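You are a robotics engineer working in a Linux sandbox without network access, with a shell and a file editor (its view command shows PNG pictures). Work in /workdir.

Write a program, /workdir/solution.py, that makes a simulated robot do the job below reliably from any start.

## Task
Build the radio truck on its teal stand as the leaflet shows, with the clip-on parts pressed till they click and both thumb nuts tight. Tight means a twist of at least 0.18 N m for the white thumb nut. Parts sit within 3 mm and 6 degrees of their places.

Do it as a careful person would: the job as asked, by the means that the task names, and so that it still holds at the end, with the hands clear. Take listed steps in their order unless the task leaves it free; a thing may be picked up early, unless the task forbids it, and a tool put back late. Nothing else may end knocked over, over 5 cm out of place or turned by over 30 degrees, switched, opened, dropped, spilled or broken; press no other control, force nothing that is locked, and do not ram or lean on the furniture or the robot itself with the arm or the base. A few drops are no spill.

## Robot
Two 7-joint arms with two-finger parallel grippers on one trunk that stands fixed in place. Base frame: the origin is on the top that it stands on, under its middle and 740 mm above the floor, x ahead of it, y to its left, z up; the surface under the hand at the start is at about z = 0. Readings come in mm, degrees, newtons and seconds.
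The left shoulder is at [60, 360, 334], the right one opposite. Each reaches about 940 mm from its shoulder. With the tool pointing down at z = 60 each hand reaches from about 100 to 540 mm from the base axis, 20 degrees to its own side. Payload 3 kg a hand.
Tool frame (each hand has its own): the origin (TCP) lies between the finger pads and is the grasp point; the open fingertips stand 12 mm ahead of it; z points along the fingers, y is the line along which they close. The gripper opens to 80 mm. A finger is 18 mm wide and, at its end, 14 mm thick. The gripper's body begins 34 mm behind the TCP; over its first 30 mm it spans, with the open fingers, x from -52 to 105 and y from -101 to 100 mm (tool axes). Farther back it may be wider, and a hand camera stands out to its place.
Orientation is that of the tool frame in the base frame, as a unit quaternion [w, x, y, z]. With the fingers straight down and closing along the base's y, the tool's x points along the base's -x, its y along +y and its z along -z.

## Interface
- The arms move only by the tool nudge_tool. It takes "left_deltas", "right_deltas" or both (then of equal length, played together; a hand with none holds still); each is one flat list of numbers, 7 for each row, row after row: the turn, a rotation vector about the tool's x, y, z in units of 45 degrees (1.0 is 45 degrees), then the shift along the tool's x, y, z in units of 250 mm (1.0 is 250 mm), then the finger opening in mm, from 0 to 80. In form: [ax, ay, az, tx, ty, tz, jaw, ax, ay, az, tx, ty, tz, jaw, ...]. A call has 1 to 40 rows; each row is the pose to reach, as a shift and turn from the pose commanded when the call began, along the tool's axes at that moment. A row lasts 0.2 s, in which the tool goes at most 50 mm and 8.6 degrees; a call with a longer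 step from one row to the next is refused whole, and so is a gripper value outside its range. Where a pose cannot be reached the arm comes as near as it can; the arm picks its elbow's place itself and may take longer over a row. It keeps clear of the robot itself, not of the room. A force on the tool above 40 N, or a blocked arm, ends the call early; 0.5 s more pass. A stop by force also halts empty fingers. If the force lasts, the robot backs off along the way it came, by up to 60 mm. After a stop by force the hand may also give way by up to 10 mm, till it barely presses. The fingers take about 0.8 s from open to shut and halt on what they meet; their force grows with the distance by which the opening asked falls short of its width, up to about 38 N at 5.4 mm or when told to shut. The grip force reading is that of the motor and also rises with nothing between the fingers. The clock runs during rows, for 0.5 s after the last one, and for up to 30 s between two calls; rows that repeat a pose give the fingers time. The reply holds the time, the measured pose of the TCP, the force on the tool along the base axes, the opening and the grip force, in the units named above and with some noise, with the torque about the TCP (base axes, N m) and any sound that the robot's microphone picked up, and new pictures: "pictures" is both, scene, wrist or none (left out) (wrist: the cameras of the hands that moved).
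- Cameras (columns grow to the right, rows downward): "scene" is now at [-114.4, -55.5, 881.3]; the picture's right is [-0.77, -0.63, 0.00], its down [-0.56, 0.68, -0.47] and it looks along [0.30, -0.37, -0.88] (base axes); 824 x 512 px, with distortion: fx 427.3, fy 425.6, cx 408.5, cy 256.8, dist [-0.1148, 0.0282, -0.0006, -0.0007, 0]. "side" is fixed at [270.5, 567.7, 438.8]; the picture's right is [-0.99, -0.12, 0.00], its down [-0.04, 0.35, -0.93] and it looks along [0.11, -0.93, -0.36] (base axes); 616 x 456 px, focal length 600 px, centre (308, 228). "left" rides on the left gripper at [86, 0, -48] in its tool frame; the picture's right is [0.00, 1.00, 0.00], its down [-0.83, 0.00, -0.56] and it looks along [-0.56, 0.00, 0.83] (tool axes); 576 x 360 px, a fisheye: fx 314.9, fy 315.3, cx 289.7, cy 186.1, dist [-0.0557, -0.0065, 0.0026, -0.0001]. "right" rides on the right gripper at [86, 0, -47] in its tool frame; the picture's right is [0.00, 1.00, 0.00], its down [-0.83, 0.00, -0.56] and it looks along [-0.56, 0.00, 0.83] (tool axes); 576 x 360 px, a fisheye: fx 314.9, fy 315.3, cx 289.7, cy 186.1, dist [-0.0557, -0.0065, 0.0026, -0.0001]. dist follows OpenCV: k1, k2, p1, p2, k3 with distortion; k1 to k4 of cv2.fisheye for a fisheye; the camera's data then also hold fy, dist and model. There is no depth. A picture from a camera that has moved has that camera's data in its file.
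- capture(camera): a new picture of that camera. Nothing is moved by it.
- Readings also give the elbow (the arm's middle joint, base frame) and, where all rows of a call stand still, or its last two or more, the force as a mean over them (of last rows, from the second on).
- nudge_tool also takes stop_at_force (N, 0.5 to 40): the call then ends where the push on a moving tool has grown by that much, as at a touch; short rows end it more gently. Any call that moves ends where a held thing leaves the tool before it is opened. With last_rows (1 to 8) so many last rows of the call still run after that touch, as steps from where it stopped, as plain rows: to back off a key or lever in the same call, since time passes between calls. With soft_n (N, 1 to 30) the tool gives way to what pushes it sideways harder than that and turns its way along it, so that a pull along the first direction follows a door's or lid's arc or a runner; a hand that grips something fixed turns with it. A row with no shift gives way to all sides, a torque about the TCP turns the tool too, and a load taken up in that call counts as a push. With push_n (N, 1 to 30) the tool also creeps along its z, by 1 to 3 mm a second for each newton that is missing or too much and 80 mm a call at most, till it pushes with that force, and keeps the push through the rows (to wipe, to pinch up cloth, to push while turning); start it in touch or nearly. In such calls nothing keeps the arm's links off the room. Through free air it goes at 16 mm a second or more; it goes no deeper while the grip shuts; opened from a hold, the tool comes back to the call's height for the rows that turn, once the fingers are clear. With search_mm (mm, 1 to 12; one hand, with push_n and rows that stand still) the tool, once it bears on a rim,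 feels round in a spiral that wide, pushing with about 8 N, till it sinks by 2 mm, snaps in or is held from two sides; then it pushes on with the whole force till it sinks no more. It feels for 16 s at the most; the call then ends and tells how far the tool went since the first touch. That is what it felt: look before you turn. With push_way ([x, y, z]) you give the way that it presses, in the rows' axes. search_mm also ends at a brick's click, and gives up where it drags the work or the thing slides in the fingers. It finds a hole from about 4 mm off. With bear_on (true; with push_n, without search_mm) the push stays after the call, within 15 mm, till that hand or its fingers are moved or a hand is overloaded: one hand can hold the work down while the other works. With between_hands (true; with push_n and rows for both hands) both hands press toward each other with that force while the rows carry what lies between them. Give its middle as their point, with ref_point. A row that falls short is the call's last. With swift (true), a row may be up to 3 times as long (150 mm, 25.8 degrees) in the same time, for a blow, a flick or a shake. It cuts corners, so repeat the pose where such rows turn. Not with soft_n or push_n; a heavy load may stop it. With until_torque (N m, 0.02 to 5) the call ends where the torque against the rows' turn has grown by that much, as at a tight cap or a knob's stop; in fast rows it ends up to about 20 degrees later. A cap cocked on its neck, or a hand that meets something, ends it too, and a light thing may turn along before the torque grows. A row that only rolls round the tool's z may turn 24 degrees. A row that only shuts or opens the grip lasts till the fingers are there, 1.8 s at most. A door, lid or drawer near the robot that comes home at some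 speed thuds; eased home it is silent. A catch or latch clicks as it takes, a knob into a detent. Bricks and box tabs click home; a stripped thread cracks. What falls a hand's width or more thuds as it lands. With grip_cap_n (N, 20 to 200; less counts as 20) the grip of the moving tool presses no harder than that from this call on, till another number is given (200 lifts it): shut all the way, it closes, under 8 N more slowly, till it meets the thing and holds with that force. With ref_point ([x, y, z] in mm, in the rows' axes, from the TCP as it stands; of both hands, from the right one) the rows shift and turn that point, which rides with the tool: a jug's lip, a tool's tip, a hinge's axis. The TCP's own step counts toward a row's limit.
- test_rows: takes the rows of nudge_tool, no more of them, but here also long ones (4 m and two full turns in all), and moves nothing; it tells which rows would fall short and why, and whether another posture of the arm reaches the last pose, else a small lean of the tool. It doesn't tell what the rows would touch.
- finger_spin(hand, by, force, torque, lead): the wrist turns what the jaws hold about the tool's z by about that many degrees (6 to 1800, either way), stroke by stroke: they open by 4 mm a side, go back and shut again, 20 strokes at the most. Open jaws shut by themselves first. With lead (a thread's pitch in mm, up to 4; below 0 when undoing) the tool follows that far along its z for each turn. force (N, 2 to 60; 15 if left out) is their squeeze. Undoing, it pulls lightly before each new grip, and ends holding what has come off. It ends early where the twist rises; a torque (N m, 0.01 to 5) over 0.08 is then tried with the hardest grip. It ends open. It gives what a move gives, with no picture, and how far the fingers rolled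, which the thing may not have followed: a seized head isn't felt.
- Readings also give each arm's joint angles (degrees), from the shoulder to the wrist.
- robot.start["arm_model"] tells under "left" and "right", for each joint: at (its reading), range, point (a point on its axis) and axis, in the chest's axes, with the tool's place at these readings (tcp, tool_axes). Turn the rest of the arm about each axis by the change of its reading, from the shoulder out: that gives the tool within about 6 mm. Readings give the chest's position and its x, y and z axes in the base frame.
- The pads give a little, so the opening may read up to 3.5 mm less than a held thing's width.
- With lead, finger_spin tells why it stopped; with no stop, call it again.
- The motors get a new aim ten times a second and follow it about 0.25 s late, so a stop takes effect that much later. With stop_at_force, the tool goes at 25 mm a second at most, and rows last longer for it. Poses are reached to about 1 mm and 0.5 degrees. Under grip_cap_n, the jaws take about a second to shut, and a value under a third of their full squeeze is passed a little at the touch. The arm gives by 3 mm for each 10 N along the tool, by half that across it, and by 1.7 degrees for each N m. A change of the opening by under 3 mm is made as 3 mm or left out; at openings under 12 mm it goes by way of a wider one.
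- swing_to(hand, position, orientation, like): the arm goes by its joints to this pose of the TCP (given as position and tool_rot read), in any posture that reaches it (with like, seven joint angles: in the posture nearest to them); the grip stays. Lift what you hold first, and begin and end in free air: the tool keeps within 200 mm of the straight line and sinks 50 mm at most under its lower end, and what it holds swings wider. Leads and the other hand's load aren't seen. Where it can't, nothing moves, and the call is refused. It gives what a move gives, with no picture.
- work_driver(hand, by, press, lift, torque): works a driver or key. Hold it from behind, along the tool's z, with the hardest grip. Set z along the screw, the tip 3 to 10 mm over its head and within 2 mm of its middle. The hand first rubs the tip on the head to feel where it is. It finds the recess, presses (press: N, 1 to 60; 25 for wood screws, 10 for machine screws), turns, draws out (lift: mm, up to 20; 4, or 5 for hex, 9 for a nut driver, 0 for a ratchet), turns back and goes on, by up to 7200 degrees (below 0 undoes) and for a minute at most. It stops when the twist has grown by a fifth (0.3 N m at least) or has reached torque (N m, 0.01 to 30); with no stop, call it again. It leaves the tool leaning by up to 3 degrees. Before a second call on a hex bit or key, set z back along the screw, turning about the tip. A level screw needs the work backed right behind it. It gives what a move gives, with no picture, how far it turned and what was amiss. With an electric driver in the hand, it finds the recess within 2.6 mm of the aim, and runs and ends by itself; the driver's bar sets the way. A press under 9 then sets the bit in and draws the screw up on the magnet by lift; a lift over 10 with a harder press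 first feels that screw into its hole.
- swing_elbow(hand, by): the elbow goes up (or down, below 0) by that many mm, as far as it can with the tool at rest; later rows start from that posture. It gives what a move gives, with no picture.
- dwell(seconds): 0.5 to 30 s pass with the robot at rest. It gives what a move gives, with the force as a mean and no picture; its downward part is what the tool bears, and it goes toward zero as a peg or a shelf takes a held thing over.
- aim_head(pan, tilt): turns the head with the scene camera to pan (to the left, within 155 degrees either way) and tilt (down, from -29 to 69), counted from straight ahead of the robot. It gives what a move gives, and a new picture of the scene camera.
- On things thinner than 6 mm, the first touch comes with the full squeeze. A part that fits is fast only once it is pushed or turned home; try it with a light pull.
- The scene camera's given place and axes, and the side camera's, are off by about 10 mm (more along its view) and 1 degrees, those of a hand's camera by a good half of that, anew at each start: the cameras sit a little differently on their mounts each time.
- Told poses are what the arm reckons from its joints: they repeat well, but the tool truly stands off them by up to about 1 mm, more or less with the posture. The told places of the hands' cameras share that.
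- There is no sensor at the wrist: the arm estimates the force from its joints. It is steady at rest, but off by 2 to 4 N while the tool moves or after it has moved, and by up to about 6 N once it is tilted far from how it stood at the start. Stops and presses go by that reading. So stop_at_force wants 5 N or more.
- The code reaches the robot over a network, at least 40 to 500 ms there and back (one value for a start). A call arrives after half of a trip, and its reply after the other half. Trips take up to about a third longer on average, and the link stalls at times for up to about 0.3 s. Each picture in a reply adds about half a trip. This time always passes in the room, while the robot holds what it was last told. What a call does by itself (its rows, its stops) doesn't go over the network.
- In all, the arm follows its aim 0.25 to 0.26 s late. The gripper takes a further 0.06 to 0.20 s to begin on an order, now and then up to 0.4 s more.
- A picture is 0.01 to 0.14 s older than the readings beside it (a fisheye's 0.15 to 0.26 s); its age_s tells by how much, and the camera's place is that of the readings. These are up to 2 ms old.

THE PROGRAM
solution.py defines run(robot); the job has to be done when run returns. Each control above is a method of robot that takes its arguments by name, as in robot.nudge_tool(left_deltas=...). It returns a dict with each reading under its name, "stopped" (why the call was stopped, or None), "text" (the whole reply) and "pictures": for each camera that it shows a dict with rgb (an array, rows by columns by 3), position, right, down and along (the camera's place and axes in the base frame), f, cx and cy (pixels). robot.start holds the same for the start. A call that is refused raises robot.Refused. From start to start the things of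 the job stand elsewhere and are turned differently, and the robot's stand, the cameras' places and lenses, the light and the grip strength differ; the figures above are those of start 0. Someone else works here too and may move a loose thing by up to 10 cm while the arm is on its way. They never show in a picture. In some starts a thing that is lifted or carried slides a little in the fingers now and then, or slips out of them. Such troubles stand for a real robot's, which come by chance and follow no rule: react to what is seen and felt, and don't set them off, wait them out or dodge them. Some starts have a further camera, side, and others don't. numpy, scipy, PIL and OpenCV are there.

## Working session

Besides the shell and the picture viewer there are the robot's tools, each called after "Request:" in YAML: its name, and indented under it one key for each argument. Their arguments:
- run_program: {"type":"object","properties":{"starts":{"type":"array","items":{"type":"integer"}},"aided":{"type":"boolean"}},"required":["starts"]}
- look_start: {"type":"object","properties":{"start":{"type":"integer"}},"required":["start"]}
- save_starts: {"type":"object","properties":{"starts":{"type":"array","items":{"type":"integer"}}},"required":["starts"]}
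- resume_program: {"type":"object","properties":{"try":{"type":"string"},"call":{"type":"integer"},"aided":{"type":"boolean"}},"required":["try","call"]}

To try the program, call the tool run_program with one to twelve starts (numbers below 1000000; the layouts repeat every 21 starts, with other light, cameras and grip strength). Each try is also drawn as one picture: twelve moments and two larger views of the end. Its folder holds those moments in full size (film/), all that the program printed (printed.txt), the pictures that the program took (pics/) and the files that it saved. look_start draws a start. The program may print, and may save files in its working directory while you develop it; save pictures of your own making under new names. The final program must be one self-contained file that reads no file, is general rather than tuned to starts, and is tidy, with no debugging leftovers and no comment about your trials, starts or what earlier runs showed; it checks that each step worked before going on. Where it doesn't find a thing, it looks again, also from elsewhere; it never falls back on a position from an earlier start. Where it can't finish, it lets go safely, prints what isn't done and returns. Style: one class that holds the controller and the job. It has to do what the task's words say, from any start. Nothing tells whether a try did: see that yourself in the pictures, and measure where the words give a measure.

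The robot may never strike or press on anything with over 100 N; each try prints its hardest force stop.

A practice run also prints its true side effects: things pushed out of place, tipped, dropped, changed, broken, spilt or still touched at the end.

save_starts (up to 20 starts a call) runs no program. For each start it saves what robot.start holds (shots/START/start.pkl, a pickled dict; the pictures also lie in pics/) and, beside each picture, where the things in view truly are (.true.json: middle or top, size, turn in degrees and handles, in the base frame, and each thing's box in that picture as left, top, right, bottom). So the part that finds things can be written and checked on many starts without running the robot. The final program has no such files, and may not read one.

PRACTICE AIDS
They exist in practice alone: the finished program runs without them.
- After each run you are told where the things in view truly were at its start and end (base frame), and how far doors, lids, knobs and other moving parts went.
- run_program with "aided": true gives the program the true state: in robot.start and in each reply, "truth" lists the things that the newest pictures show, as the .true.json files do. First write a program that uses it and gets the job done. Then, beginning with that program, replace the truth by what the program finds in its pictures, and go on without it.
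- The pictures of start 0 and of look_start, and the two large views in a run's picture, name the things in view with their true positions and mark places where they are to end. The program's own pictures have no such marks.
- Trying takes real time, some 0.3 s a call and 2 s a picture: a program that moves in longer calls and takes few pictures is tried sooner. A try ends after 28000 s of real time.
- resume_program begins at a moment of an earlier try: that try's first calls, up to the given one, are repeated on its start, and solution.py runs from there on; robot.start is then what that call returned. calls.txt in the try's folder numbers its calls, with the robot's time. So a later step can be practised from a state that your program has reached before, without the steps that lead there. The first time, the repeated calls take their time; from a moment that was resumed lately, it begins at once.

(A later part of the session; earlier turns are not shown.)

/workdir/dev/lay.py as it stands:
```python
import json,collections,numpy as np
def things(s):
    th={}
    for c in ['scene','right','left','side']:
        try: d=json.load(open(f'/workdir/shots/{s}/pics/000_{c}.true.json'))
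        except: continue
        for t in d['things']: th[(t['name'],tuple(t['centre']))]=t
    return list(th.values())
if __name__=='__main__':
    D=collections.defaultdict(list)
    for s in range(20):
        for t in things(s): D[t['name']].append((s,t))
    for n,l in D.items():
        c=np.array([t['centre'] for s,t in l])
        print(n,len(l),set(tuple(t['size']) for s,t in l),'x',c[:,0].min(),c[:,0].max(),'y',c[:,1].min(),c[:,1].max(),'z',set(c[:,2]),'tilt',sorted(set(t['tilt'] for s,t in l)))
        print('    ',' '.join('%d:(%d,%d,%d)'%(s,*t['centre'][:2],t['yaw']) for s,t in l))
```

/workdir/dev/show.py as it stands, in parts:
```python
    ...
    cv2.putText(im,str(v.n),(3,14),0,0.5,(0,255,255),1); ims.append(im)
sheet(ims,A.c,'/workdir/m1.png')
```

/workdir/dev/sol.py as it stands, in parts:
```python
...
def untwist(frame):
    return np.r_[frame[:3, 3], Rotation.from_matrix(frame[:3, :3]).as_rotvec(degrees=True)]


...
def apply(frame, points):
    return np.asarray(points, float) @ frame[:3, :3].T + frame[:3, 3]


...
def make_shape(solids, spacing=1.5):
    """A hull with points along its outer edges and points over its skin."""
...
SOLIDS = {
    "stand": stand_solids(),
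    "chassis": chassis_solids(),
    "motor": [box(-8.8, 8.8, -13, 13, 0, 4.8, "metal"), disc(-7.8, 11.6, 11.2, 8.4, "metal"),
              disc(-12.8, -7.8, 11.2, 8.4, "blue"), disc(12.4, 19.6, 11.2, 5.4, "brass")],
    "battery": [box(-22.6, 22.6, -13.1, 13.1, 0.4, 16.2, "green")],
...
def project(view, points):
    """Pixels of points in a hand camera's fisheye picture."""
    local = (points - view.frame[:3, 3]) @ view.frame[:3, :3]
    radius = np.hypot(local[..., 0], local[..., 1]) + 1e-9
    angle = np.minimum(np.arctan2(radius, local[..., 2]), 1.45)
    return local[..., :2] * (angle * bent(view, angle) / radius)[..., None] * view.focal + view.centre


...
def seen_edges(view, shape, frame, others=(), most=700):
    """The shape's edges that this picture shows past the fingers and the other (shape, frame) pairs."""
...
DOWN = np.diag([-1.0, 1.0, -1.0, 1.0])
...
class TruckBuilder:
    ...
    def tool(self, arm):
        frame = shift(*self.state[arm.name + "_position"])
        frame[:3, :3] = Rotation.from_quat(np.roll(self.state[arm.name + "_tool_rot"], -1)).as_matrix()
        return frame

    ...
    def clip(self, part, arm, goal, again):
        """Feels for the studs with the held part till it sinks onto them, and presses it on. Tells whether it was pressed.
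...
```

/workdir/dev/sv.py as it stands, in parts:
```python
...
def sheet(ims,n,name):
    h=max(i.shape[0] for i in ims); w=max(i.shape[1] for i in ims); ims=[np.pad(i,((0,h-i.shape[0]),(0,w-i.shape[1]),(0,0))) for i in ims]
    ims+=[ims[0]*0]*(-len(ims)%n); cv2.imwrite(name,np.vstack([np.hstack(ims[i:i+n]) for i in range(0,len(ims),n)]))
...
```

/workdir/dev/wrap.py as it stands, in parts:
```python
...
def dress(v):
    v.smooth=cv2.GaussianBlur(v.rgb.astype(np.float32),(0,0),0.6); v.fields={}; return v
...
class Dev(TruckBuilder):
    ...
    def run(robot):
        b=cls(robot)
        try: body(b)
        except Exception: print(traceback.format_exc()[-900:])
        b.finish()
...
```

```bash
cd /workdir; sort -k4 -n /tmp/mem.log | tail -2; grep -v " place \| carrier \| tipped " runs/052_start2/log.txt | cut -c1-190 | sed -n 1,150p
```

```text
10:15:01 Mem: 3984 2540 1300 13 369 1444 3.28 1.06 0.37 6/146 6628
10:14:41 Mem: 3984 2785 1056 13 369 1199 3.02 0.86 0.29 7/145 6621
70 shift plain axle right 0.99 0.00 [175.00 110.74]
77 shut 49.20 55.20 2.90 [-0.6 0.1 0.2 -0.1 0.2 -0.0]
81 grip [1.4 -0.6 0.8 0.1 0.2 -0.3] [0.50 0.63] SLID
86 shift cab left 1.30 0.53 [235.00 -279.26]
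95 shut 52.90 53.60 30.30 [-0.6 0.5 -0.2 0.0 -0.0 0.2]
101 grip [1.0 0.2 -0.6 0.1 -0.3 -0.0] [0.90 0.90] 
106 -- chassis 241s
106 == chassis left 1.24 [32 0 14 0 0 0] 8.00 4.00 [0 0]
121 shut 51.80 51.80 30.10 [-0.4 0.1 -0.2 0.0 -0.2 0.1]
125 grip [-0.4 0.2 0.1 -0.2 -0.4 0.2] [0.40 0.40] 
126 grip [-0.0 -0.0 -0.0 0.0 0.0 -0.0] [0.41 0.41] 
128 grip [0.3 -0.3 -0.2 0.2 -0.1 0.0] [0.40 0.42] 
130 grip [-0.1 0.0 0.2 -0.0 0.0 0.1] [0.41 0.43] 
132 lower 1 -0.16 [-1.2 -0.4 0.0]
133 lower 0 0.34 [-1.7 -0.4 0.9]
137 inspect chassis False [-0.1 -0.4 0.1 -0.0 -0.3 -0.2] [0.50 267] 0.68
137 -- motor 284s
137 == motor left 1.91 [9 3 22 0 8 0] 8.00 2.00 [7 7]
143 shut 31.80 32.40 30.30 [0.3 -0.1 0.4 0.0 -0.2 0.3]
147 grip [-0.1 0.0 -0.2 0.2 0.5 -0.1] [0.59 0.59] 
148 grip [0.0 0.0 -0.0 0.1 0.2 -0.1] [0.60 0.60] 
150 grip [0.5 0.2 0.1 0.0 0.2 0.0] [0.61 0.61] 
152 grip [-0.3 0.4 -0.5 -0.1 0.2 0.2] [0.60 0.57] 
153 steady None
154 pecks [1.43] at [0.0 0.0 0.0] [-0.3 -0.0 -0.0]
158 inspect motor False [0.9 -0.0 1.0 0.7 -0.0 -0.1] [0.67 147] 0.62
159 thumb motor left 1.00 [6.5 1.0 32.8 0.0 -9.0 0.0] 0.00
163 steady 0.86
169    heard: snap
169 pushed [-0.7 0.1 0.5] 27.40 [0.5 -0.0 0.7] 26.00
176 -- battery 319s
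176 == battery left 0.56 [0 0 20 0 0 0] 8.00 4.00 [0 0]
183 shut 26.30 26.20 29.90 [0.0 0.4 0.0 -0.1 -0.0 -0.1]
188 grip [-0.7 -0.3 -2.1 0.1 -2.4 -0.2] [0.39 0.62] SLID
189 grip [0.1 -0.0 -0.0 -0.0 0.3 0.0] [0.60 0.60] 
191 grip [0.1 0.3 0.2 -0.1 -0.0 0.2] [0.50 0.50] 
193 grip [0.3 0.0 0.0 0.1 0.2 -0.0] [0.55 0.55] 
195   stopped nudge row 5 (left hand): touch
195 lower 0 1.33 [-0.7 -0.8 0.4]
199 inspect battery False [0.5 -0.3 0.8 -0.1 0.6 0.6] [0.60 114] 0.43
199 -- receiver 338s
199 == receiver right 0.68 [0 0 20 0 0 0] 8.00 4.00 [0 0]
208 shut 31.10 31.60 29.60 [0.0 -0.1 0.3 0.0 0.2 0.0]
213 grip [-0.0 -0.4 0.2 0.0 0.6 -0.0] [0.62 0.64] 
214 grip [-0.1 -0.0 0.0 -0.0 0.0 -0.0] [0.64 0.65] 
216 grip [0.4 -0.1 0.2 -0.0 0.2 -0.0] [0.61 0.64] 
218 grip [0.1 0.1 0.0 -0.0 0.2 -0.0] [0.54 0.54] 
220 pecks [1.34] at [0.0 0.0 0.0] [0.1 -0.5 -0.0]
221    heard: snap
221 pushed [-0.3 -0.1 -1.2] 23.00
226 inspect receiver True [0.2 0.7 0.6 -0.2 0.3 0.1] [0.67 201] 0.18
226 -- geared axle 365s
226 == geared axle right 0.53 [0 43 -4 -125 -125 -4] 8.00 4.00 [15 4]
235   stopped nudge row 2 (right hand): the held thing left the tool
235 shut 47.00 55.20 3.80 [0.4 -0.3 0.2 -0.0 0.2 -0.0]
240 grip [-0.4 0.0 -0.1 -0.1 -0.2 -0.1] [0.59 0.59] 
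241 grip [-0.0 0.0 -0.1 -0.1 0.0 -0.0] [0.63 0.63] 
243 grip [0.0 0.0 0.0 -0.1 0.0 -0.1] [0.61 0.61] 
245 grip [0.1 -0.1 -0.3 -0.0 0.0 -0.0] [0.62 0.62] 
247 lower 6 -0.49 [0.7 1.4 -0.4]
249 lower 2 -0.49 [0.1 1.9 0.4]
253 inspect geared axle False [0.2 0.8 0.4 -0.2 -0.0 -0.0] [0.55 247] 0.60
253 -- plain axle 394s
253 == plain axle right 0.00 [0 43 4 0 0 90] 8.00 4.00 [0 0]
259 shut 49.20 55.20 3.00 [-0.1 -0.5 0.3 0.0 0.1 -0.0]
264 grip [-0.1 0.1 0.2 0.0 -0.3 0.6] [0.67 0.67] 
265 grip [-0.0 0.0 0.1 0.0 -0.1 0.1] [0.65 0.65] 
267 grip [-0.2 -0.3 -0.4 0.0 -0.1 -0.1] [0.66 0.66] 
269 grip [-0.1 0.4 -0.0 -0.1 -0.0 0.0] [0.60 0.60] 
271 lower 6 0.02 [-0.5 3.9 0.0]
273 lower 2 0.02 [0.7 3.4 0.0]
277 inspect plain axle False [0.6 0.8 0.1 -0.1 0.2 -0.1] [0.57 245] 0.64
277 -- bumper 416s
277 == bumper left 1.69 [-7 0 17 0 -8 0] 8.00 4.00 [8 7]
286 shut 57.40 57.60 30.50 [-0.2 -0.3 -0.6 0.1 -0.0 -0.1]
290 grip [0.2 0.1 -0.2 0.1 1.3 -0.0] [0.68 0.68] 
291 grip [0.2 0.1 -0.1 0.0 0.1 -0.0] [0.69 0.69] 
293 grip [0.0 -0.3 0.2 0.0 0.2 0.0] [0.68 0.64] 
295 grip [-0.0 0.2 -0.2 -0.1 0.2 0.0] [0.67 0.67] 
296 steady 0.14
302 pecks [1.54] at [0.0 0.0 0.0] [0.5 0.7 -0.1]
303    heard: snap
303 pushed [-0.5 0.5 -2.1] 24.80 [0.6 0.4 0.4] 27.80
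312 inspect bumper True [0.5 -0.2 -0.0 -0.1 -0.6 0.2] [0.46 243] 0.65
312 -- bull bar 454s
312 shift bull bar left 0.82 2.57 [456.16 -249.26]
319 shut 37.40 39.20 29.70 [-0.6 -0.8 0.1 0.1 0.0 -0.0]
323 grip [0.2 0.3 0.5 -0.1 1.1 0.1] [0.67 0.61] 
328 == bull bar right 2.57 [16 0 11 0 56 0] 8.00 4.00 [33 56]
336 shut 57.40 57.20 29.70 [-0.2 -0.2 0.1 -0.2 -0.1 -0.0]
341 grip [-0.3 -0.1 0.1 0.2 -0.7 -0.1] [0.70 0.63] 
342 grip [-0.2 -0.1 0.1 0.1 0.0 -0.1] [0.69 0.72] 
344 grip [0.0 0.1 -0.0 0.1 0.0 0.0] [0.64 0.68] 
346 grip [0.1 0.1 0.1 -0.0 -0.1 0.1] [0.64 0.56] 
347 steady 0.01
356 pecks [4.9 4.9 5.3 2.4] at [-0.8 -0.8 -1.2] [-0.3 -0.5 -0.5]
357    heard: snap
357 pushed [-0.3 0.1 -0.4] 19.80 [0.1 -0.7 1.0] 24.90
366 inspect bull bar True [0.9 0.6 0.2 -0.3 -1.6 0.8] [0.59 275] 0.84
366 -- body 520s
366 == body left 0.13 [10 0 17 0 0 0] 8.00 4.00 [0 0]
385 shut 55.10 55.40 30.60 [0.4 0.1 -0.4 0.2 -0.1 0.1]
390 grip [1.0 0.0 1.9 0.2 1.7 -0.3] [0.48 0.61] SLID
391 grip [-0.0 0.0 0.1 0.0 0.0 0.0] [0.62 0.62] 
393 grip [-0.2 0.0 -0.2 0.1 -0.1 0.1] [0.54 0.54] 
395 grip [-0.4 0.0 -0.0 0.1 -0.0 0.0] [0.53 0.53] 
397 lower 36 -0.06 [-0.3 -0.9 -1.0]
399 lower 0 0.04 [-2.1 -1.7 -0.9]
403 inspect body False [-0.3 -0.3 -0.4 -0.1 0.1 -0.2] [0.71 333] 0.53
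403 -- spare wheel 550s
403 == spare wheel right 0.31 [0 0 17 0 0 0] 8.00 4.00 [0 0]
421 shut 51.80 53.60 30.40 [-0.3 0.0 0.0 -0.0 -0.2 0.1]
425 grip [-0.3 0.1 0.1 -0.2 -0.2 0.0] [0.57 0.57] 
426 grip [-0.3 -0.0 0.2 -0.1 -0.2 -0.0] [0.56 0.56] 
428 grip [-0.2 -0.0 0.2 -0.0 -0.0 0.0] [0.62 0.62] 
430 grip [-0.1 0.1 0.1 -0.0 0.0 0.0] [0.60 0.60] 
432 lower 22 -0.34 [0.0 1.5 0.1]
434 lower 0 0.16 [-0.8 0.9 0.7]
438 inspect spare wheel False [0.1 -0.4 -0.4 -0.2 -0.0 0.1] [0.48 345] 0.47
438 -- nut 577s
438 == nut right 0.73 [4 0 15 0 0 0] 8.00 4.00 [0 0]
453 shut 24.80 25.80 29.70 [-0.2 -0.1 0.1 -0.1 -0.1 -0.1]
457 grip [-1.6 0.2 2.0 -0.0 -0.0 0.0] [0.55 0.67] SLID
458 grip [-0.2 -0.0 0.2 0.0 -0.1 -0.0] [0.68 0.68] 
460 grip [0.0 0.3 -0.2 -0.0 0.3 0.0] [0.77 0.77] 
462 grip [0.2 0.1 0.3 0.0 -0.1 0.0] [0.78 0.79] 
464 lower 6.00 -0.21 [0.0 0.8 1.6]
466 spin 2.00 [0.5 0.6 20.9]
468 spin 4.00 [1.0 1.7 19.5]
470 spin 6.00 [0.7 1.3 18.4]
472   stopped finge the twist at the wrist rose to the torque asked for
472 spin 6.18 [2.4 1.9 16.7]
476 inspect nut True [0.6 1.7 -0.9 -0.3 0.1 -0.0] [0.74 106] 0.72
476 -- nut 716s
476 == nut left 0.96 [-4 0 15 0 0 0] 8.00 4.00 [0 0]
495 shut 25.20 25.80 30.00 [0.2 0.4 0.1 0.1 -0.1 0.0]
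500 grip [-0.2 0.1 -0.2 -0.0 0.2 -0.0] [0.68 0.69] 
501 grip [-0.0 0.1 -0.0 -0.0 0.2 -0.0] [0.68 0.71] 
503 grip [-0.3 0.0 -0.2 0.0 -0.3 -0.0] [0.81 0.82] 
505 grip [0.4 0.1 0.2 0.0 0.2 -0.0] [0.93 0.92] 
507 lower 6.00 1.01 [0.3 -1.8 3.6]
509 spin 2.00 [-1.1 0.9 20.0]
511 spin 4.00 [-0.7 1.4 17.4]
513 spin 6.00 [-1.1 2.0 15.5]
515   stopped finge the twist at the wrist rose to the torque asked for
515 spin 6.01 [3.6 1.4 14.6]
519 inspect nut True [0.2 -0.2 0.2 0.2 0.1 0.1] [0.77 130] 0.52
519 -- roll bar 846s
519 shift roll bar left 2.77 6.29 [430.00 334.63]
526 shut 53.60 53.60 30.20 [0.2 0.3 -0.1 -0.1 -0.2 -0.2]
```

```bash
cd /workdir && cat > dev/lg.sh <<'E'
#!/bin/bash
# lg.sh RUN_startS from to : log lines without routine ones
awk -v a=${2:-0} -v b=${3:-99999} '$1>=a && $1<=b' /workdir/runs/$1*/log.txt | grep -v "^[0-9]* \(carrier\|tipped\|spin\|lower\|shut\) " | grep -v " grip .* $" | awk '!($2=="place" && $(NF-7)+0>0.4 || $2=="place" && $(NF-7)+0>0.4)' | cut -c1-${W:-170}
E
chmod +x dev/lg.sh; dev/lg.sh 052_start2 519; echo; dev/lg.sh 052_start8 | tail -32; echo; dev/lg.sh 052_start1 | head -70
```

```text
519 inspect nut True [0.2 -0.2 0.2 0.2 0.1 0.1] [0.77 130] 0.52
519 -- roll bar 846s
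519 shift roll bar left 2.77 6.29 [430.00 334.63]
532   stopped nudge row 3 (left hand): touch
535 shift roll bar left 1.70 3.86 [445.55 -134.24]
552 == roll bar right 3.86 [-10 0 33 0 -48 0] 8.00 4.00 [48 48]
564   SLIP stopped (right hand): the held thing left the tool; the commanded pose is now the measured one []
593 seek roll bar 13 [[roll bar loose] [exhaust loose]]

76 shift bull bar right 0.71 2.15 [426.16 -413.99]
93 shift motor right 2.98 1.82 [187.14 -127.34]
105 grip [0.3 0.0 3.3 0.0 -15.5 -0.0] [0.61 0.73] SLID
105 put back
111 shift motor right 2.98 1.82 [187.14 -127.34]
122 grip [0.3 -0.3 3.2 0.2 -17.1 -0.1] [0.55 0.74] SLID
122 put back
129 shift motor right 2.98 1.82 [187.14 -127.34]
139 grip [0.3 -0.3 3.3 0.1 -18.7 -0.0] [0.60 0.75] SLID
139 put back
141   SLIP stopped in row 3 (right hand): the held thing left the tool; the commanded pose is now the measured one []
143 shift roll bar right 0.98 3.79 [209.97 216.57]
158 shift receiver right 0.73 0.38 [430.00 -233.99]
175 shift exhaust left 0.90 2.41 [379.10 -353.99]
194 shift bumper left 1.03 0.97 [190.00 -124.64]
210 -- chassis 376s
210 == chassis left 1.78 [-48 0 14 0 0 0] 8.00 4.00 [0 0]
241 inspect chassis False [0.2 -0.5 0.1 -0.1 0.0 0.0] [0.50 355] 0.73
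241 -- motor 409s
266 seek motor 9 [[motor loose]]
266 shift motor right 2.90 1.51 [368.35 -221.84]
266   refused nudge_tool None row 1 steps farther than a row can; nothing moved

74 shift seat left 0.81 0.13 [429.13 -172.07]
92 shift bull bar right 2.56 2.57 [398.68 -436.99]
112 shift spare wheel right 1.13 0.30 [235.00 202.43]
130 shift receiver right 1.92 0.38 [310.00 202.43]
145 shift beacon left 0.70 0.40 [265.00 -232.57]
163 shift exhaust right 1.30 2.84 [366.90 -192.12]
170 replan [4.88 1.22]
170 shift exhaust right 1.29 2.84 [366.90 -192.12]
184   stopped nudge row 3 (right hand): touch
187 shift nut right 0.96 0.41 [490.00 -442.57]
198 grip [-0.9 0.1 -0.9 0.0 3.2 0.0] [0.36 0.71] SLID
203 shift bumper left 0.92 0.97 [440.65 -7.57]
221 -- chassis 375s
221 == chassis left 2.35 [49 0 16 13 0 180] 8.00 4.00 [7 8]
255 inspect chassis False [-0.5 -0.1 0.1 0.2 0.1 0.4] [0.43 353] 0.62
255 -- motor 412s
255 == motor left 1.51 [8 3 20 0 0 0] 8.00 2.00 [0 0]
271 grip [5.3 -0.1 -4.8 0.1 12.5 -0.1] [0.39 0.50] SLID
272 steady 0.84
282 pecks [6.4 5.7 5.5 5.1 5.0] at [0.0 0.0 0.0] [-1.4 0.3 0.3]
283 pushed [0.1 -1.4 -1.7] 19.30 [0.1 -0.5 0.7] 27.20
290 grip [6.4 0.1 -3.8 0.1 -0.5 0.0] [0.28 0.42] SLID
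292 grip [1.0 0.0 -0.1 -0.1 15.1 0.0] [0.32 0.48] SLID
293   stopped nudge row 5 (left hand): touch
293 steady 0.59
299   stopped nudge row 14 (left hand): touch
300   stopped nudge row 14 (left hand): touch
301   stopped nudge row 19 (left hand): touch
302   stopped nudge row 14 (left hand): touch
303   stopped nudge row 15 (left hand): touch
304   stopped nudge row 19 (left hand): touch
306   stopped nudge row 18 (left hand): touch
306 pecks [7.0 7.1 6.8 6.5 6.1 5.9 5.7 5.6] at [-1.2 0.8 0.6] [1.2 -0.3 -0.6]
307   stopped nudge row 7 (left hand): the force on the tool passed its limit at 40 N (the readings are 
307 pushed [-0.3 -0.2 -0.9] -1.10 [0.4 0.0 0.7] 1.90
316 inspect motor False [0.0 0.0 0.7 0.1 0.0 0.2] [0.26 125] 0.24
319 thumb motor left 0.99 [6.5 1.0 32.8 0.0 -9.0 0.0] 0.00
323 steady 0.90
329 pushed [0.3 -0.0 -0.4] 24.30 [0.2 0.0 0.6] 27.40
331 pushed [0.4 -0.0 -0.5] 31.80 [0.3 0.0 0.6] 36.20
338 shift motor left 3.62 1.66 [201.70 -202.57]
341 place motor 0.37 [-4.0 -7.2 -0.4 0.1 0.4 -5.8] 1
359 seek motor 9 [[motor lost]]
422 seek motor 28 [[motor loose]]
422 shift bull bar right 2.13 3.07 [188.68 -226.99]
433 grip [1.2 0.0 -0.1 0.0 -20.3 -0.0] [0.59 0.86] SLID
433 put back
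439 shift bull bar right 2.13 3.07 [188.68 -226.99]
449 grip [1.5 -0.0 -0.0 0.1 -20.8 -0.0] [0.61 0.87] SLID
449 put back
455 shift bull bar right 2.13 3.07 [188.68 -226.99]
465 grip [-0.7 -0.0 1.1 0.0 -21.0 -0.0] [0.59 0.87] SLID
465 put back
471 shift bull bar right 2.13 3.07 [188.68 -226.99]
481 grip [1.5 -0.1 0.0 -0.2 -20.9 0.2] [0.60 0.83] SLID
481 put back
487 shift bull bar right 2.13 3.07 [188.68 -226.99]
497 grip [1.1 0.1 0.0 -0.1 -21.1 0.0] [0.59 0.86] SLID
497 put back
500   stopped nudge row 2 (right hand): touch
503 shift bull bar right 2.13 3.07 [188.68 -226.99]
513 grip [0.6 0.0 0.1 0.1 -21.0 -0.0] [0.62 0.87] SLID
513 put back
519 shift bull bar right 2.13 3.07 [188.68 -226.99]
529 grip [0.2 0.0 -0.0 -0.0 -20.9 0.0] [0.61 0.87] SLID
529 put back
535 shift bull bar right 2.13 3.07 [188.68 -226.99]
545 grip [-0.7 -0.0 1.1 -0.0 -20.6 0.0] [0.59 0.84] SLID
545 put back
548   stopped nudge row 2 (right hand): touch
```

```bash
cd /workdir/dev && python3 - <<'E'
from wrap import *
for r,a,b in (('052_start8',93,106),('052_start1',255,293),('052_start1',422,434)): print([v.n for v in views_of(r) if a<=v.n<=b])
E
grep -h "^\(9[3-9]\|10[0-5]\) " ../runs/052_start8/log.txt | cut -c1-150; grep -h "^2\(5[5-9]\|6[0-9]\|7[01]\) " ../runs/052_start1/log.txt| cut -c1-150
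cat > multi.py <<'E'
"multi.py RUN:n:kind[:r] ... -> m1.png (overlay tiles)"
import sys,subprocess,cv2,numpy as np
from wrap import *
from sv import sheet
SH={}; V={}; ims=[]; S=int(__import__('os').environ.get('S',330)); cols=int(__import__('os').environ.get('C',5))
for a in sys.argv[1:]:
    run,ns,kind,*rest=a.split(':'); r=int(rest[0]) if rest else 80; vs=V.get(run) or V.setdefault(run,views_of(run))
    for n in map(int,ns.split(',')):
        v=dress(min(vs,key=lambda v:abs(v.n-n))); im=np.clip(255*(v.rgb[...,::-1]/np.percentile(v.rgb,99))**0.75,0,255).astype(np.uint8)
        th=[(SH.get(k) or SH.setdefault(k,make_shape(SOLIDS[k])),T,st,k) for k,T,st in v.things]
        c=np.array([288,180.]); z=S/2/r
        m=sorted([(st!='held',norm(T[:3,3]-v.tool[:3,3]),i) for i,(s,T,st,k) in enumerate(th) if k==kind.replace('_',' ')])
        if m: s,T=th[m[0][2]][:2]; c=project(v,apply(T,s.middle))
        M=np.array([[z,0,0],[0,z,0.]]); M[:,2]=z*(r-c); im=cv2.warpAffine(im,M,(S,S),flags=cv2.INTER_CUBIC if z>1 else cv2.INTER_AREA)
        for s,T,st,k in th if len(rest)<2 else []:
            if norm(T[:3,3]-v.tool[:3,3])>330: continue
            pts=seen_edges(v,s,T,[(a,b) for a,b,_,_ in th if b is not T and norm(b[:3,3]-T[:3,3])<150],250)[0]
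            for p in project(v,pts)@M[:,:2].T+M[:,2]: cv2.circle(im,(int(round(p[0])),int(round(p[1]))),int(z>1.5),(0,255,0) if st=='held' else (255,0,255),-1)
        cv2.putText(im,run.split('start')[-1]+':'+str(v.n),(3,14),0,0.5,(0,255,255),1); ims.append(im)
sheet(ims,min(cols,len(ims)),'/workdir/m1.png')
E
python3 multi.py 052_start8:97,99,105:motor:100 052_start1:427,433:bull_bar:120 052_start1:259,261,267,269,271:motor:100
```

```text
[96, 98, 105]
[255, 258, 260, 266, 267, 269, 271, 290, 292]
[422, 425, 427, 433]
93 shift motor right 2.98 1.82 [187.14 -127.34]
96 place motor 0.85 [0.7 0.6 -0.2 -0.0 -0.0 -3.6] 6
98 place motor 0.94 [0.4 0.1 -0.1 0.0 0.0 1.2] 7
100 shut 32.10 32.40 34.90 [-0.5 0.1 0.2 0.2 0.3 -0.1]
105 grip [0.3 0.0 3.3 0.0 -15.5 -0.0] [0.61 0.73] SLID
105 put back
255 inspect chassis False [-0.5 -0.1 0.1 0.2 0.1 0.4] [0.43 353] 0.62
255 -- motor 412s
255 == motor left 1.51 [8 3 20 0 0 0] 8.00 2.00 [0 0]
258 place motor 0.74 [-0.1 -0.1 -0.2 -0.0 0.0 -0.2] 6
260 place motor 0.89 [0.0 0.1 -0.0 0.0 0.0 0.2] 7
262 shut 32.20 32.40 30.80 [0.3 -0.0 -0.3 -0.1 0.1 0.1]
266 grip [-0.7 -0.0 0.1 0.0 -0.6 0.0] [0.62 0.62] 
267 grip [-0.0 -0.0 0.0 0.0 0.0 0.0] [0.62 0.62] 
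267 carrier [-0.9 -1.2 -0.1 -0.0 -0.1 0.3] [0.36 246]
269 grip [-0.1 -0.3 -0.0 0.1 -0.1 -0.1] [0.56 0.62] 
269 carrier [-0.5 -0.8 -0.1 -0.0 -0.0 -0.0] [0.19 433]
271 grip [5.3 -0.1 -4.8 0.1 12.5 -0.1] [0.39 0.50] SLID
271 carrier [0.0 -0.6 -0.3 -0.0 -0.0 -0.1] [0.13 570]
```

View /workdir/m1.png

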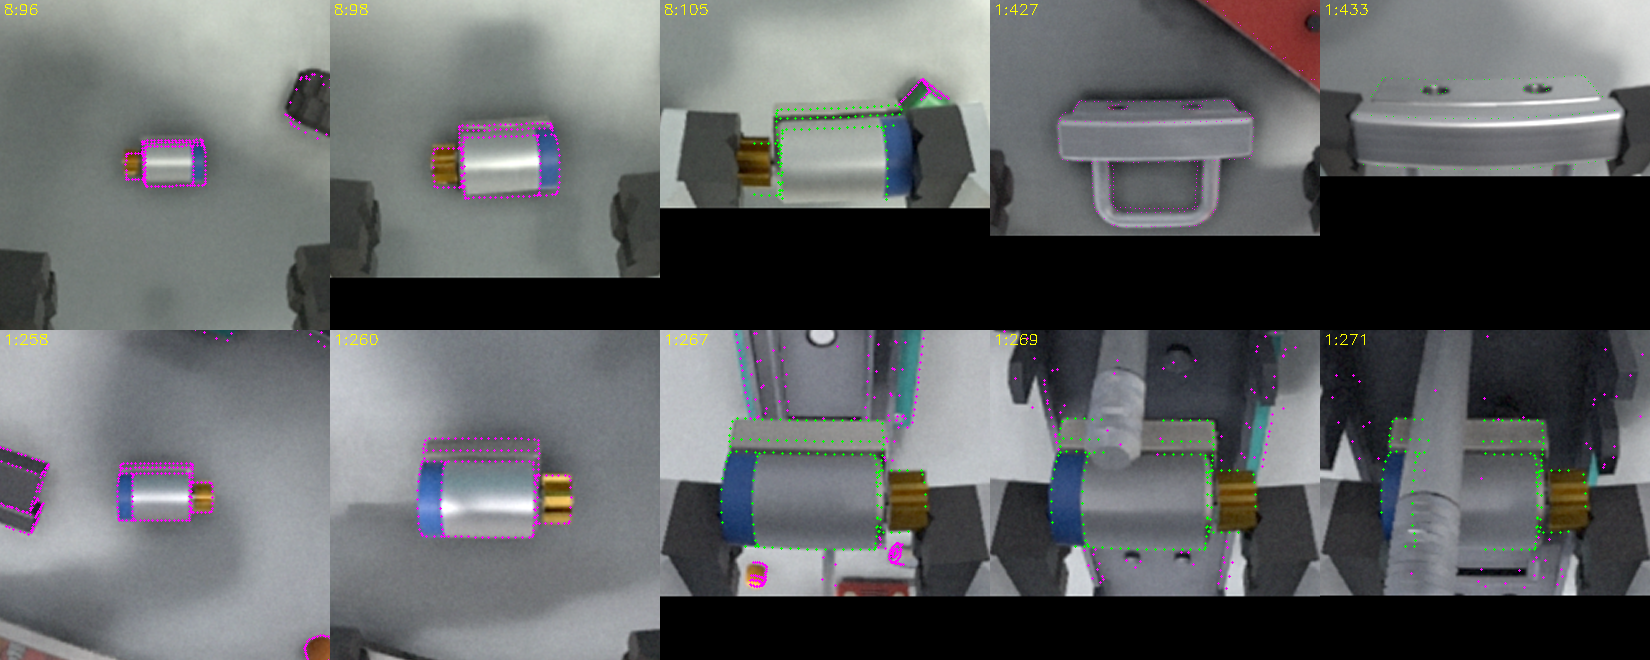

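```bash
cd /workdir/dev && python3 - <<'E'
from wrap import *
for r,ns,kind,name in (('052_start8',(98,105),'motor','motor'),('052_start1',(427,433,443),'bull bar','bull bar')):
    sh=make_shape(SOLIDS[kind]); vs=views_of(r)
    for n in ns:
        v=min(vs,key=lambda v:abs(v.n-n)); T=[t for k,t,s in v.things if k==kind][0]; P=apply(T,sh.corners)
        print(v.n,'tool',v.tool[:3,3],'z',v.tool[:3,2],'est mid',(P.min(0)+P.max(0))/2,'size',np.ptp(P,axis=0),'up',T[:3,2],'grip',untwist(inv(T)@v.tool@inv(DOWN)).round())
        print('   ',[t for t in v.truth if name in str(t.get('name'))])
E
S=500 C=3 python3 multi.py 052_start1:427,433:bull_bar:130:n 052_start1:269:motor:140
```

```text
98 tool [145.3 104.5  58.8] z [-0.42 -0.33 -0.85] est mid [143.46 105.69   9.87] size [31.29 34.37 19.6 ] up [-0.  0.  1.] grip [ -0.   4.  59. -50.  -0. 173.]
    [{'name': 'truck motor', 'centre': [145.0, 105.0, 10.0], 'size': [18.0, 33.0, 20.0], 'yaw': -139.0, 'tilt': 0, 'foot_top_z': [0.0, 20.0]}]
105 tool [ 190.6 -128.4  138.8] z [-0.26 -0.46 -0.85] est mid [ 189.16 -127.74  130.07] size [35.29 28.65 19.67] up [-0. -0.  1.] grip [ -1.   3.  18. -50.  -0. 173.]
    [{'name': 'truck motor', 'centre': [190.0, -129.0, 130.0], 'size': [18.0, 33.0, 20.0], 'yaw': -119.0, 'tilt': 0, 'foot_top_z': [121.0, 140.0]}]
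427 tool [ 406.9 -431.8   61.1] z [-0.49 -0.28 -0.83] est mid [ 411.35 -432.85   12.37] size [53.46 57.37 24.81] up [0.87 0.49 0.  ] grip [  53.   -0.   10.  -84.    0. -159.]
    [{'name': 'bull bar', 'centre': [415.0, -427.0, 13.0], 'size': [25.0, 58.0, 39.0], 'yaw': 30.0, 'tilt': 90, 'foot_top_z': [0.0, 25.0]}]
433 tool [ 196.6 -221.6  141.3] z [-0.48 -0.28 -0.83] est mid [ 200.65 -222.57  132.46] size [53.59 57.39 25.09] up [0.87 0.5  0.01] grip [ 13.   0.  10.  84.  -0. 159.]
    [{'name': 'bull bar', 'centre': [204.0, -217.0, 133.0], 'size': [25.0, 58.0, 39.0], 'yaw': -176.0, 'tilt': 90, 'foot_top_z': [120.0, 146.0]}]
443 tool [ 406.4 -431.7   61.2] z [-0.49 -0.27 -0.83] est mid [ 411.34 -432.54   12.37] size [53.25 57.32 24.82] up [0.87 0.48 0.  ] grip [ 53.  -0.   9.  84.  -0. 159.]
    [{'name': 'bull bar', 'centre': [415.0, -427.0, 13.0], 'size': [25.0, 58.0, 39.0], 'yaw': 30.0, 'tilt': 90, 'foot_top_z': [0.0, 25.0]}]
```

View /workdir/m1.png

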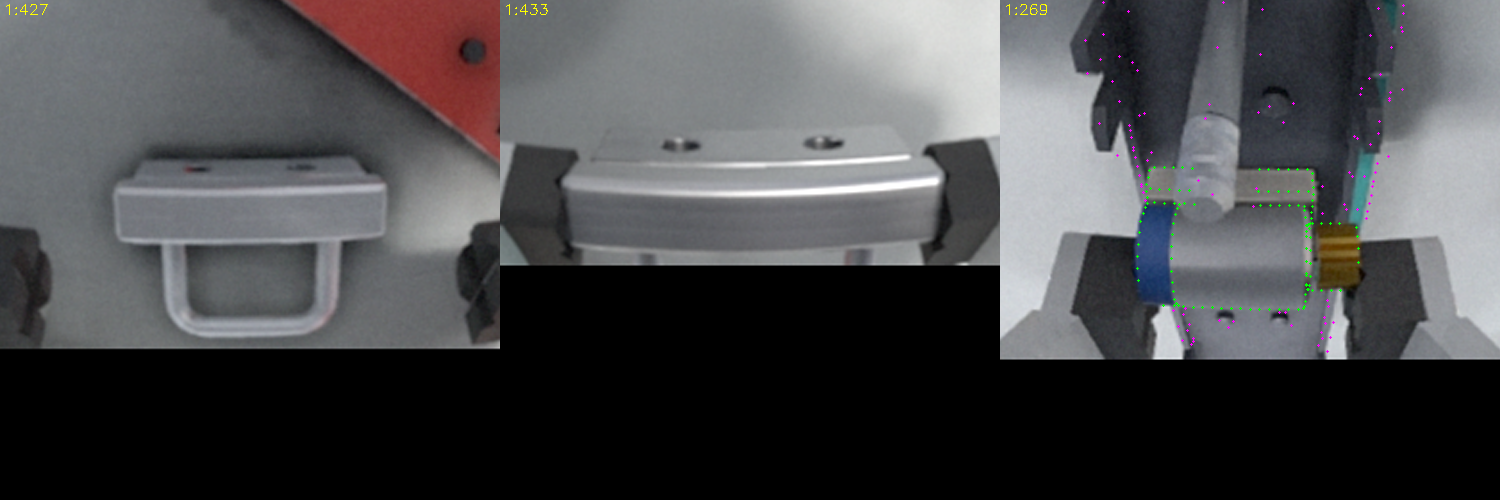

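```bash
cd /workdir && awk 'NR%12==0{printf "%s/%s ",$4,$9}' /tmp/mem.log; echo; W=150 dev/lg.sh 052_start0 | grep -v "heard\|inspect\|pushed" | head -105
```

```text
1936/2.05 1654/0.98 1708/0.52 1736/0.90 1163/1.54 1416/0.68 1212/1.21 859/0.55 732/0.27 355/0.15 
75 shift aerial left 0.52 0.22 [235.00 -36.90]
93 shift plain axle right 1.19 0.38 [475.00 -711.90]
105   stopped nudge row 2 (right hand): the held thing left the tool
106 shift plain axle right 1.19 0.38 [475.00 -711.90]
114   stopped nudge row 2 (right hand): the held thing left the tool
127 shift geared axle right 0.86 0.00 [415.00 -111.90]
134   stopped nudge row 2 (right hand): the held thing left the tool
135 shift geared axle left 0.95 0.00 [415.00 -111.90]
146   stopped nudge row 2 (left hand): the held thing left the tool
156 shift cab right 2.52 0.72 [130.00 -156.90]
173   stopped nudge row 3 (right hand): touch
176 shift receiver right 1.55 0.70 [325.00 23.10]
179   short right [351.0 -314.8 127.0] [73.3 97.0 -10.2] 29.23 [-44 -44 79 174 88 39 -122] [(row 12: joint 4 at its end (1 is at the shoulder); short 
181 shift receiver right 1.69 0.70 [325.00 23.10]
193   refused swing_to right it found no way there; nothing moved
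197 grip [4.3 -0.0 7.2 -0.2 25.2 0.0] [0.10 0.47] SLID
197 put back
200   refused swing_to right it found no way there; nothing moved
204   stopped nudge row 2 (right hand): touch
207 shift receiver right 1.69 0.70 [325.00 23.10]
220 grip [-0.9 0.0 -3.8 0.0 20.9 -0.0] [0.26 0.40] SLID
220 put back
222   refused swing_to right it found no way there; nothing moved
223   refused swing_to right it found no way there; nothing moved
230 shift receiver right 1.69 0.70 [325.00 23.10]
239   refused swing_to right it found no way there; nothing moved
245   stopped nudge row 3 (right hand): touch
248 shift battery left 2.13 0.72 [280.00 -96.90]
266 shift beacon left 2.64 0.51 [310.00 -36.90]
285 shift beacon right 4.71 0.92 [205.00 -216.90]
304 shift nut right 1.86 0.13 [490.00 -51.90]
310 place nut 0.17 [7.0 -3.2 -0.0 0.0 0.0 -0.0] 1
310 shift exhaust right 1.84 2.55 [415.00 -567.80]
329 shift nut left 2.84 1.00 [235.00 -141.90]
349 shift bumper right 2.20 1.14 [426.23 -184.72]
362 put back
368 shift bumper right 2.20 1.14 [426.23 -184.72]
378 grip [-8.5 -0.1 5.2 0.0 5.7 0.1] [0.04 0.18] SLID
378 put back
385 shift bumper right 2.20 1.14 [426.23 -184.72]
395 grip [-9.0 0.1 5.0 0.0 6.0 -0.0] [0.03 0.19] SLID
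395 put back
402 shift bumper right 2.20 1.14 [426.23 -184.72]
412 grip [-9.0 0.1 5.1 -0.0 3.7 -0.1] [0.04 0.18] SLID
412 put back
416   stopped nudge row 3 (right hand): touch
419 -- chassis 669s
419 == chassis right 1.50 [1 0 14 0 8 0] 8.00 4.00 [8 8]
442   refused swing_to right it found no way there; nothing moved
444   refused swing_to right it found no way there; nothing moved
446   refused swing_to right it found no way there; nothing moved
458   stopped nudge row 4 (right hand): touch
460   stopped nudge row 2 (right hand): touch
461   stopped nudge row 25 (right hand): touch
462   stopped nudge row 2 (right hand): touch
468   stopped nudge row 3 (right hand): touch
470   stopped nudge row 2 (right hand): touch
472   stopped nudge row 2 (right hand): touch
477   stopped nudge row 2 (right hand): touch
478   stopped nudge row 4 (right hand): touch
480   stopped nudge row 3 (right hand): touch
481   stopped nudge row 18 (right hand): touch
482   stopped nudge row 2 (right hand): touch
483 put back
486   refused swing_to right it found no way there; nothing moved
494   stopped nudge row 2 (right hand): touch
497 == chassis right 1.77 [21 0 16 13 0 180] 8.00 4.00 [8 8]
520 put back
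526 == chassis right 2.70 [0 0 18 -37 0 176] 8.00 4.00 [23 24]
560   stopped nudge row 4 (right hand): touch
562   stopped nudge row 2 (right hand): touch
564   stopped nudge row 2 (right hand): touch
570   stopped nudge row 3 (right hand): touch
577 -- motor 830s
577 == motor left 1.51 [8 3 20 0 0 0] 8.00 2.00 [0 0]
597 steady 1.90
603 pecks [0.52] at [0.0 0.0 0.0] [-0.6 0.1 -0.0]
613 -- battery 860s
613 == battery left 0.72 [0 0 20 0 0 0] 8.00 4.00 [0 0]
635 -- receiver 875s
635 == receiver left 0.70 [0 0 17 0 0 180] 8.00 4.00 [0 0]
653 pecks [1.16] at [0.0 0.0 0.0] [0.6 0.1 -0.0]
664 pecks [3.2 4.0 4.2 1.5] at [1.4 0.8 -0.1] [1.4 0.4 -0.1]
670 -- geared axle 913s
670 == geared axle left 0.00 [0 43 4 0 0 90] 8.00 4.00 [0 0]
673 replan [5.25 1.23]
673 == geared axle left 0.00 [0 43 4 0 0 90] 8.00 4.00 [0 0]
679   stopped nudge row 2 (left hand): the held thing left the tool
680 == geared axle right 0.29 [0 43 4 0 0 90] 8.00 4.00 [0 15]
691   stopped nudge row 2 (right hand): the held thing left the tool
692 == geared axle left 0.27 [0 -43 4 0 0 -90] 8.00 4.00 [14 0]
703   stopped nudge row 2 (left hand): the held thing left the tool
704 == geared axle left 0.52 [0 -44 -4 121 121 -13] 8.00 4.00 [19 12]
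713   stopped nudge row 2 (left hand): the held thing left the tool
731 -- plain axle 956s
731 == plain axle right 0.49 [0 44 -4 -121 -121 -13] 8.00 4.00 [12 19]
740   stopped nudge row 2 (right hand): the held thing left the tool
742   SLIP stopped in row 3 (right hand): the held thing left the tool; the commanded pose is now the measured one []
770 seek plain axle 14 [[plain axle loose] [nut lost]]
770 == plain axle right 0.46 [0 44 4 -6 6 90] 8.00 4.00 [8 16]
776   stopped nudge row 2 (right hand): the held thing left the tool
794 -- bumper 1001s
794 shift bumper right 2.03 0.98 [427.83 -78.13]
804 put back
810 shift bumper right 2.03 0.98 [427.83 -78.13]
```

```bash
cd /workdir && grep -h "^\(10[3-5]\|11[2-9]\|13[2-4]\|67[7-9]\|69[01]\|74[0-2]\|77[5-9]\) " runs/052_start0/log.txt | cut -c1-140; echo; awk '$1>=450 && $1<=577' runs/052_start0/log.txt | grep -v "stopped\|refus\|place" | cut -c1-130 | head -64
```

```text
103 place plain axle 0.78 [-0.1 0.0 -0.0 -0.0 0.0 0.0] 7
105   stopped nudge row 2 (right hand): the held thing left the tool
105 shut 42.10 55.20 12.90 [0.3 -0.1 0.1 0.2 0.1 0.0]
112 place plain axle 0.68 [0.2 -0.0 -0.2 0.1 -0.0 0.1] 2
114   stopped nudge row 2 (right hand): the held thing left the tool
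114 shut 46.70 55.20 4.80 [0.1 0.4 -0.2 0.2 -0.2 0.1]
132 place geared axle 0.70 [-0.0 -0.0 0.0 0.0 -0.0 0.0] 7
134   stopped nudge row 2 (right hand): the held thing left the tool
134 shut 42.10 55.20 12.80 [0.2 0.0 -0.1 0.2 -0.1 0.0]
677 place geared axle 0.84 [-0.1 0.0 -0.2 0.0 -0.0 -0.1] 3
679   stopped nudge row 2 (left hand): the held thing left the tool
679 shut 48.30 55.20 0.20 [0.3 0.4 -0.2 0.2 0.2 -0.1]
691   stopped nudge row 2 (right hand): the held thing left the tool
691 shut 41.60 55.20 12.50 [0.5 -0.3 -0.3 -0.2 -0.1 0.0]
740   stopped nudge row 2 (right hand): the held thing left the tool
740 shut 47.80 55.20 1.50 [0.4 -0.2 -0.4 -0.2 0.1 -0.3]
742   SLIP stopped in row 3 (right hand): the held thing left the tool; the commanded pose is now the measured one []
776   stopped nudge row 2 (right hand): the held thing left the tool
776 shut 46.70 55.20 4.50 [0.1 0.2 -0.0 0.0 0.1 0.0]

451 grip [-0.5 -0.3 0.1 0.0 -1.5 -0.0] [0.32 0.32] 
452 grip [-0.3 -0.2 0.3 -0.0 -0.0 0.2] [0.34 0.36] 
452 carrier [0.2 0.5 -0.6 -0.2 0.1 -0.1] [0.66 1148]
454 grip [-0.1 0.0 0.1 -0.0 -0.3 0.4] [0.38 0.33] 
454 carrier [0.2 0.5 -0.6 -0.2 0.1 -0.1] [0.66 1148]
456 grip [0.1 -0.1 0.0 -0.0 -0.0 0.1] [0.38 0.38] 
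456 carrier [0.2 0.5 -0.6 -0.2 0.1 -0.1] [0.66 1148]
458 lower 1 4.68 [-3.1 -0.8 -0.1]
460 lower 1 4.18 [-3.1 -1.6 1.6]
462 lower 1 3.78 [-1.0 -0.8 0.2]
464 grip [0.2 0.0 0.2 -0.0 -1.5 0.1] [0.37 0.35] 
464 carrier [0.2 0.5 -0.6 -0.2 0.1 -0.1] [0.66 1148]
466 grip [0.0 -0.2 0.1 -0.0 0.1 -0.1] [0.40 0.40] 
466 carrier [0.2 0.5 -0.6 -0.2 0.1 -0.1] [0.66 1148]
468 lower 1 4.24 [-1.9 -3.1 -3.5]
470 lower 1 4.04 [-2.4 -1.8 1.9]
472 lower 1 4.04 [-2.3 -0.9 -0.5]
474 grip [0.2 0.0 -0.2 -0.1 -1.4 -0.0] [0.38 0.36] 
474 carrier [0.2 0.5 -0.6 -0.2 0.1 -0.1] [0.66 1148]
476 grip [-0.0 0.1 0.0 -0.1 -0.1 -0.0] [0.39 0.39] 
476 carrier [0.2 0.5 -0.6 -0.2 0.1 -0.1] [0.66 1148]
478 lower 1 4.90 [-2.4 -1.6 -1.5]
480 lower 1 4.00 [-1.8 -1.2 0.0]
482 lower 1 4.00 [-2.0 -7.1 1.2]
483 put back
497 == chassis right 1.77 [21 0 16 13 0 180] 8.00 4.00 [8 8]
518 shut 51.60 51.80 38.00 [0.3 0.2 -0.0 -0.1 -0.2 -0.3]
520 put back
526 == chassis right 2.70 [0 0 18 -37 0 176] 8.00 4.00 [23 24]
546 shut 51.60 51.80 37.80 [0.1 0.1 0.0 0.0 0.1 0.2]
553 grip [-0.1 -0.1 -0.2 0.0 1.1 0.1] [0.21 0.25] 
554 grip [-0.1 -0.0 -0.0 0.0 -0.1 -0.0] [0.21 0.24] 
554 carrier [-0.2 -1.0 -0.3 0.1 -0.2 0.0] [0.59 1166]
556 grip [-0.3 -0.0 -0.0 -0.0 -0.2 -0.1] [0.20 0.19] 
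556 carrier [-0.2 -1.0 -0.3 0.1 -0.2 0.0] [0.59 1166]
558 grip [-0.4 -0.1 0.0 0.0 -0.7 -0.2] [0.22 0.21] 
558 carrier [-0.2 -1.0 -0.3 0.1 -0.2 0.0] [0.59 1166]
560 lower 1 4.81 [1.6 -0.7 1.5]
562 lower 1 5.01 [2.1 -1.7 1.1]
564 lower 1 5.81 [0.1 -2.1 -2.1]
566 grip [0.1 -0.1 0.0 -0.0 -0.1 -0.1] [0.22 0.21] 
566 carrier [-0.2 -1.0 -0.3 0.1 -0.2 0.0] [0.59 1166]
568 grip [0.2 -0.0 0.1 -0.1 0.1 0.1] [0.21 0.20] 
568 carrier [-0.2 -1.0 -0.3 0.1 -0.2 0.0] [0.59 1166]
570 lower 1 5.84 [-0.9 -2.5 0.2]
572 lower 1 0.54 [3.4 -2.2 0.8]
573 lower 0 0.84 [4.2 -2.9 1.9]
577 inspect chassis False [-0.3 0.2 -0.5 0.6 -0.0 -0.2] [0.53 341] 0.59
577 -- motor 830s
577 == motor left 1.51 [8 3 20 0 0 0] 8.00 2.00 [0 0]
```

```bash
cd /workdir/dev && S=400 C=4 python3 multi.py 052_start0:197,220:receiver:130 052_start0:378:bumper:150 052_start0:455,520,558:chassis:250 052_start0:676:geared_axle:200  052_start0:310:nut:120
```

```text
(no output)
```

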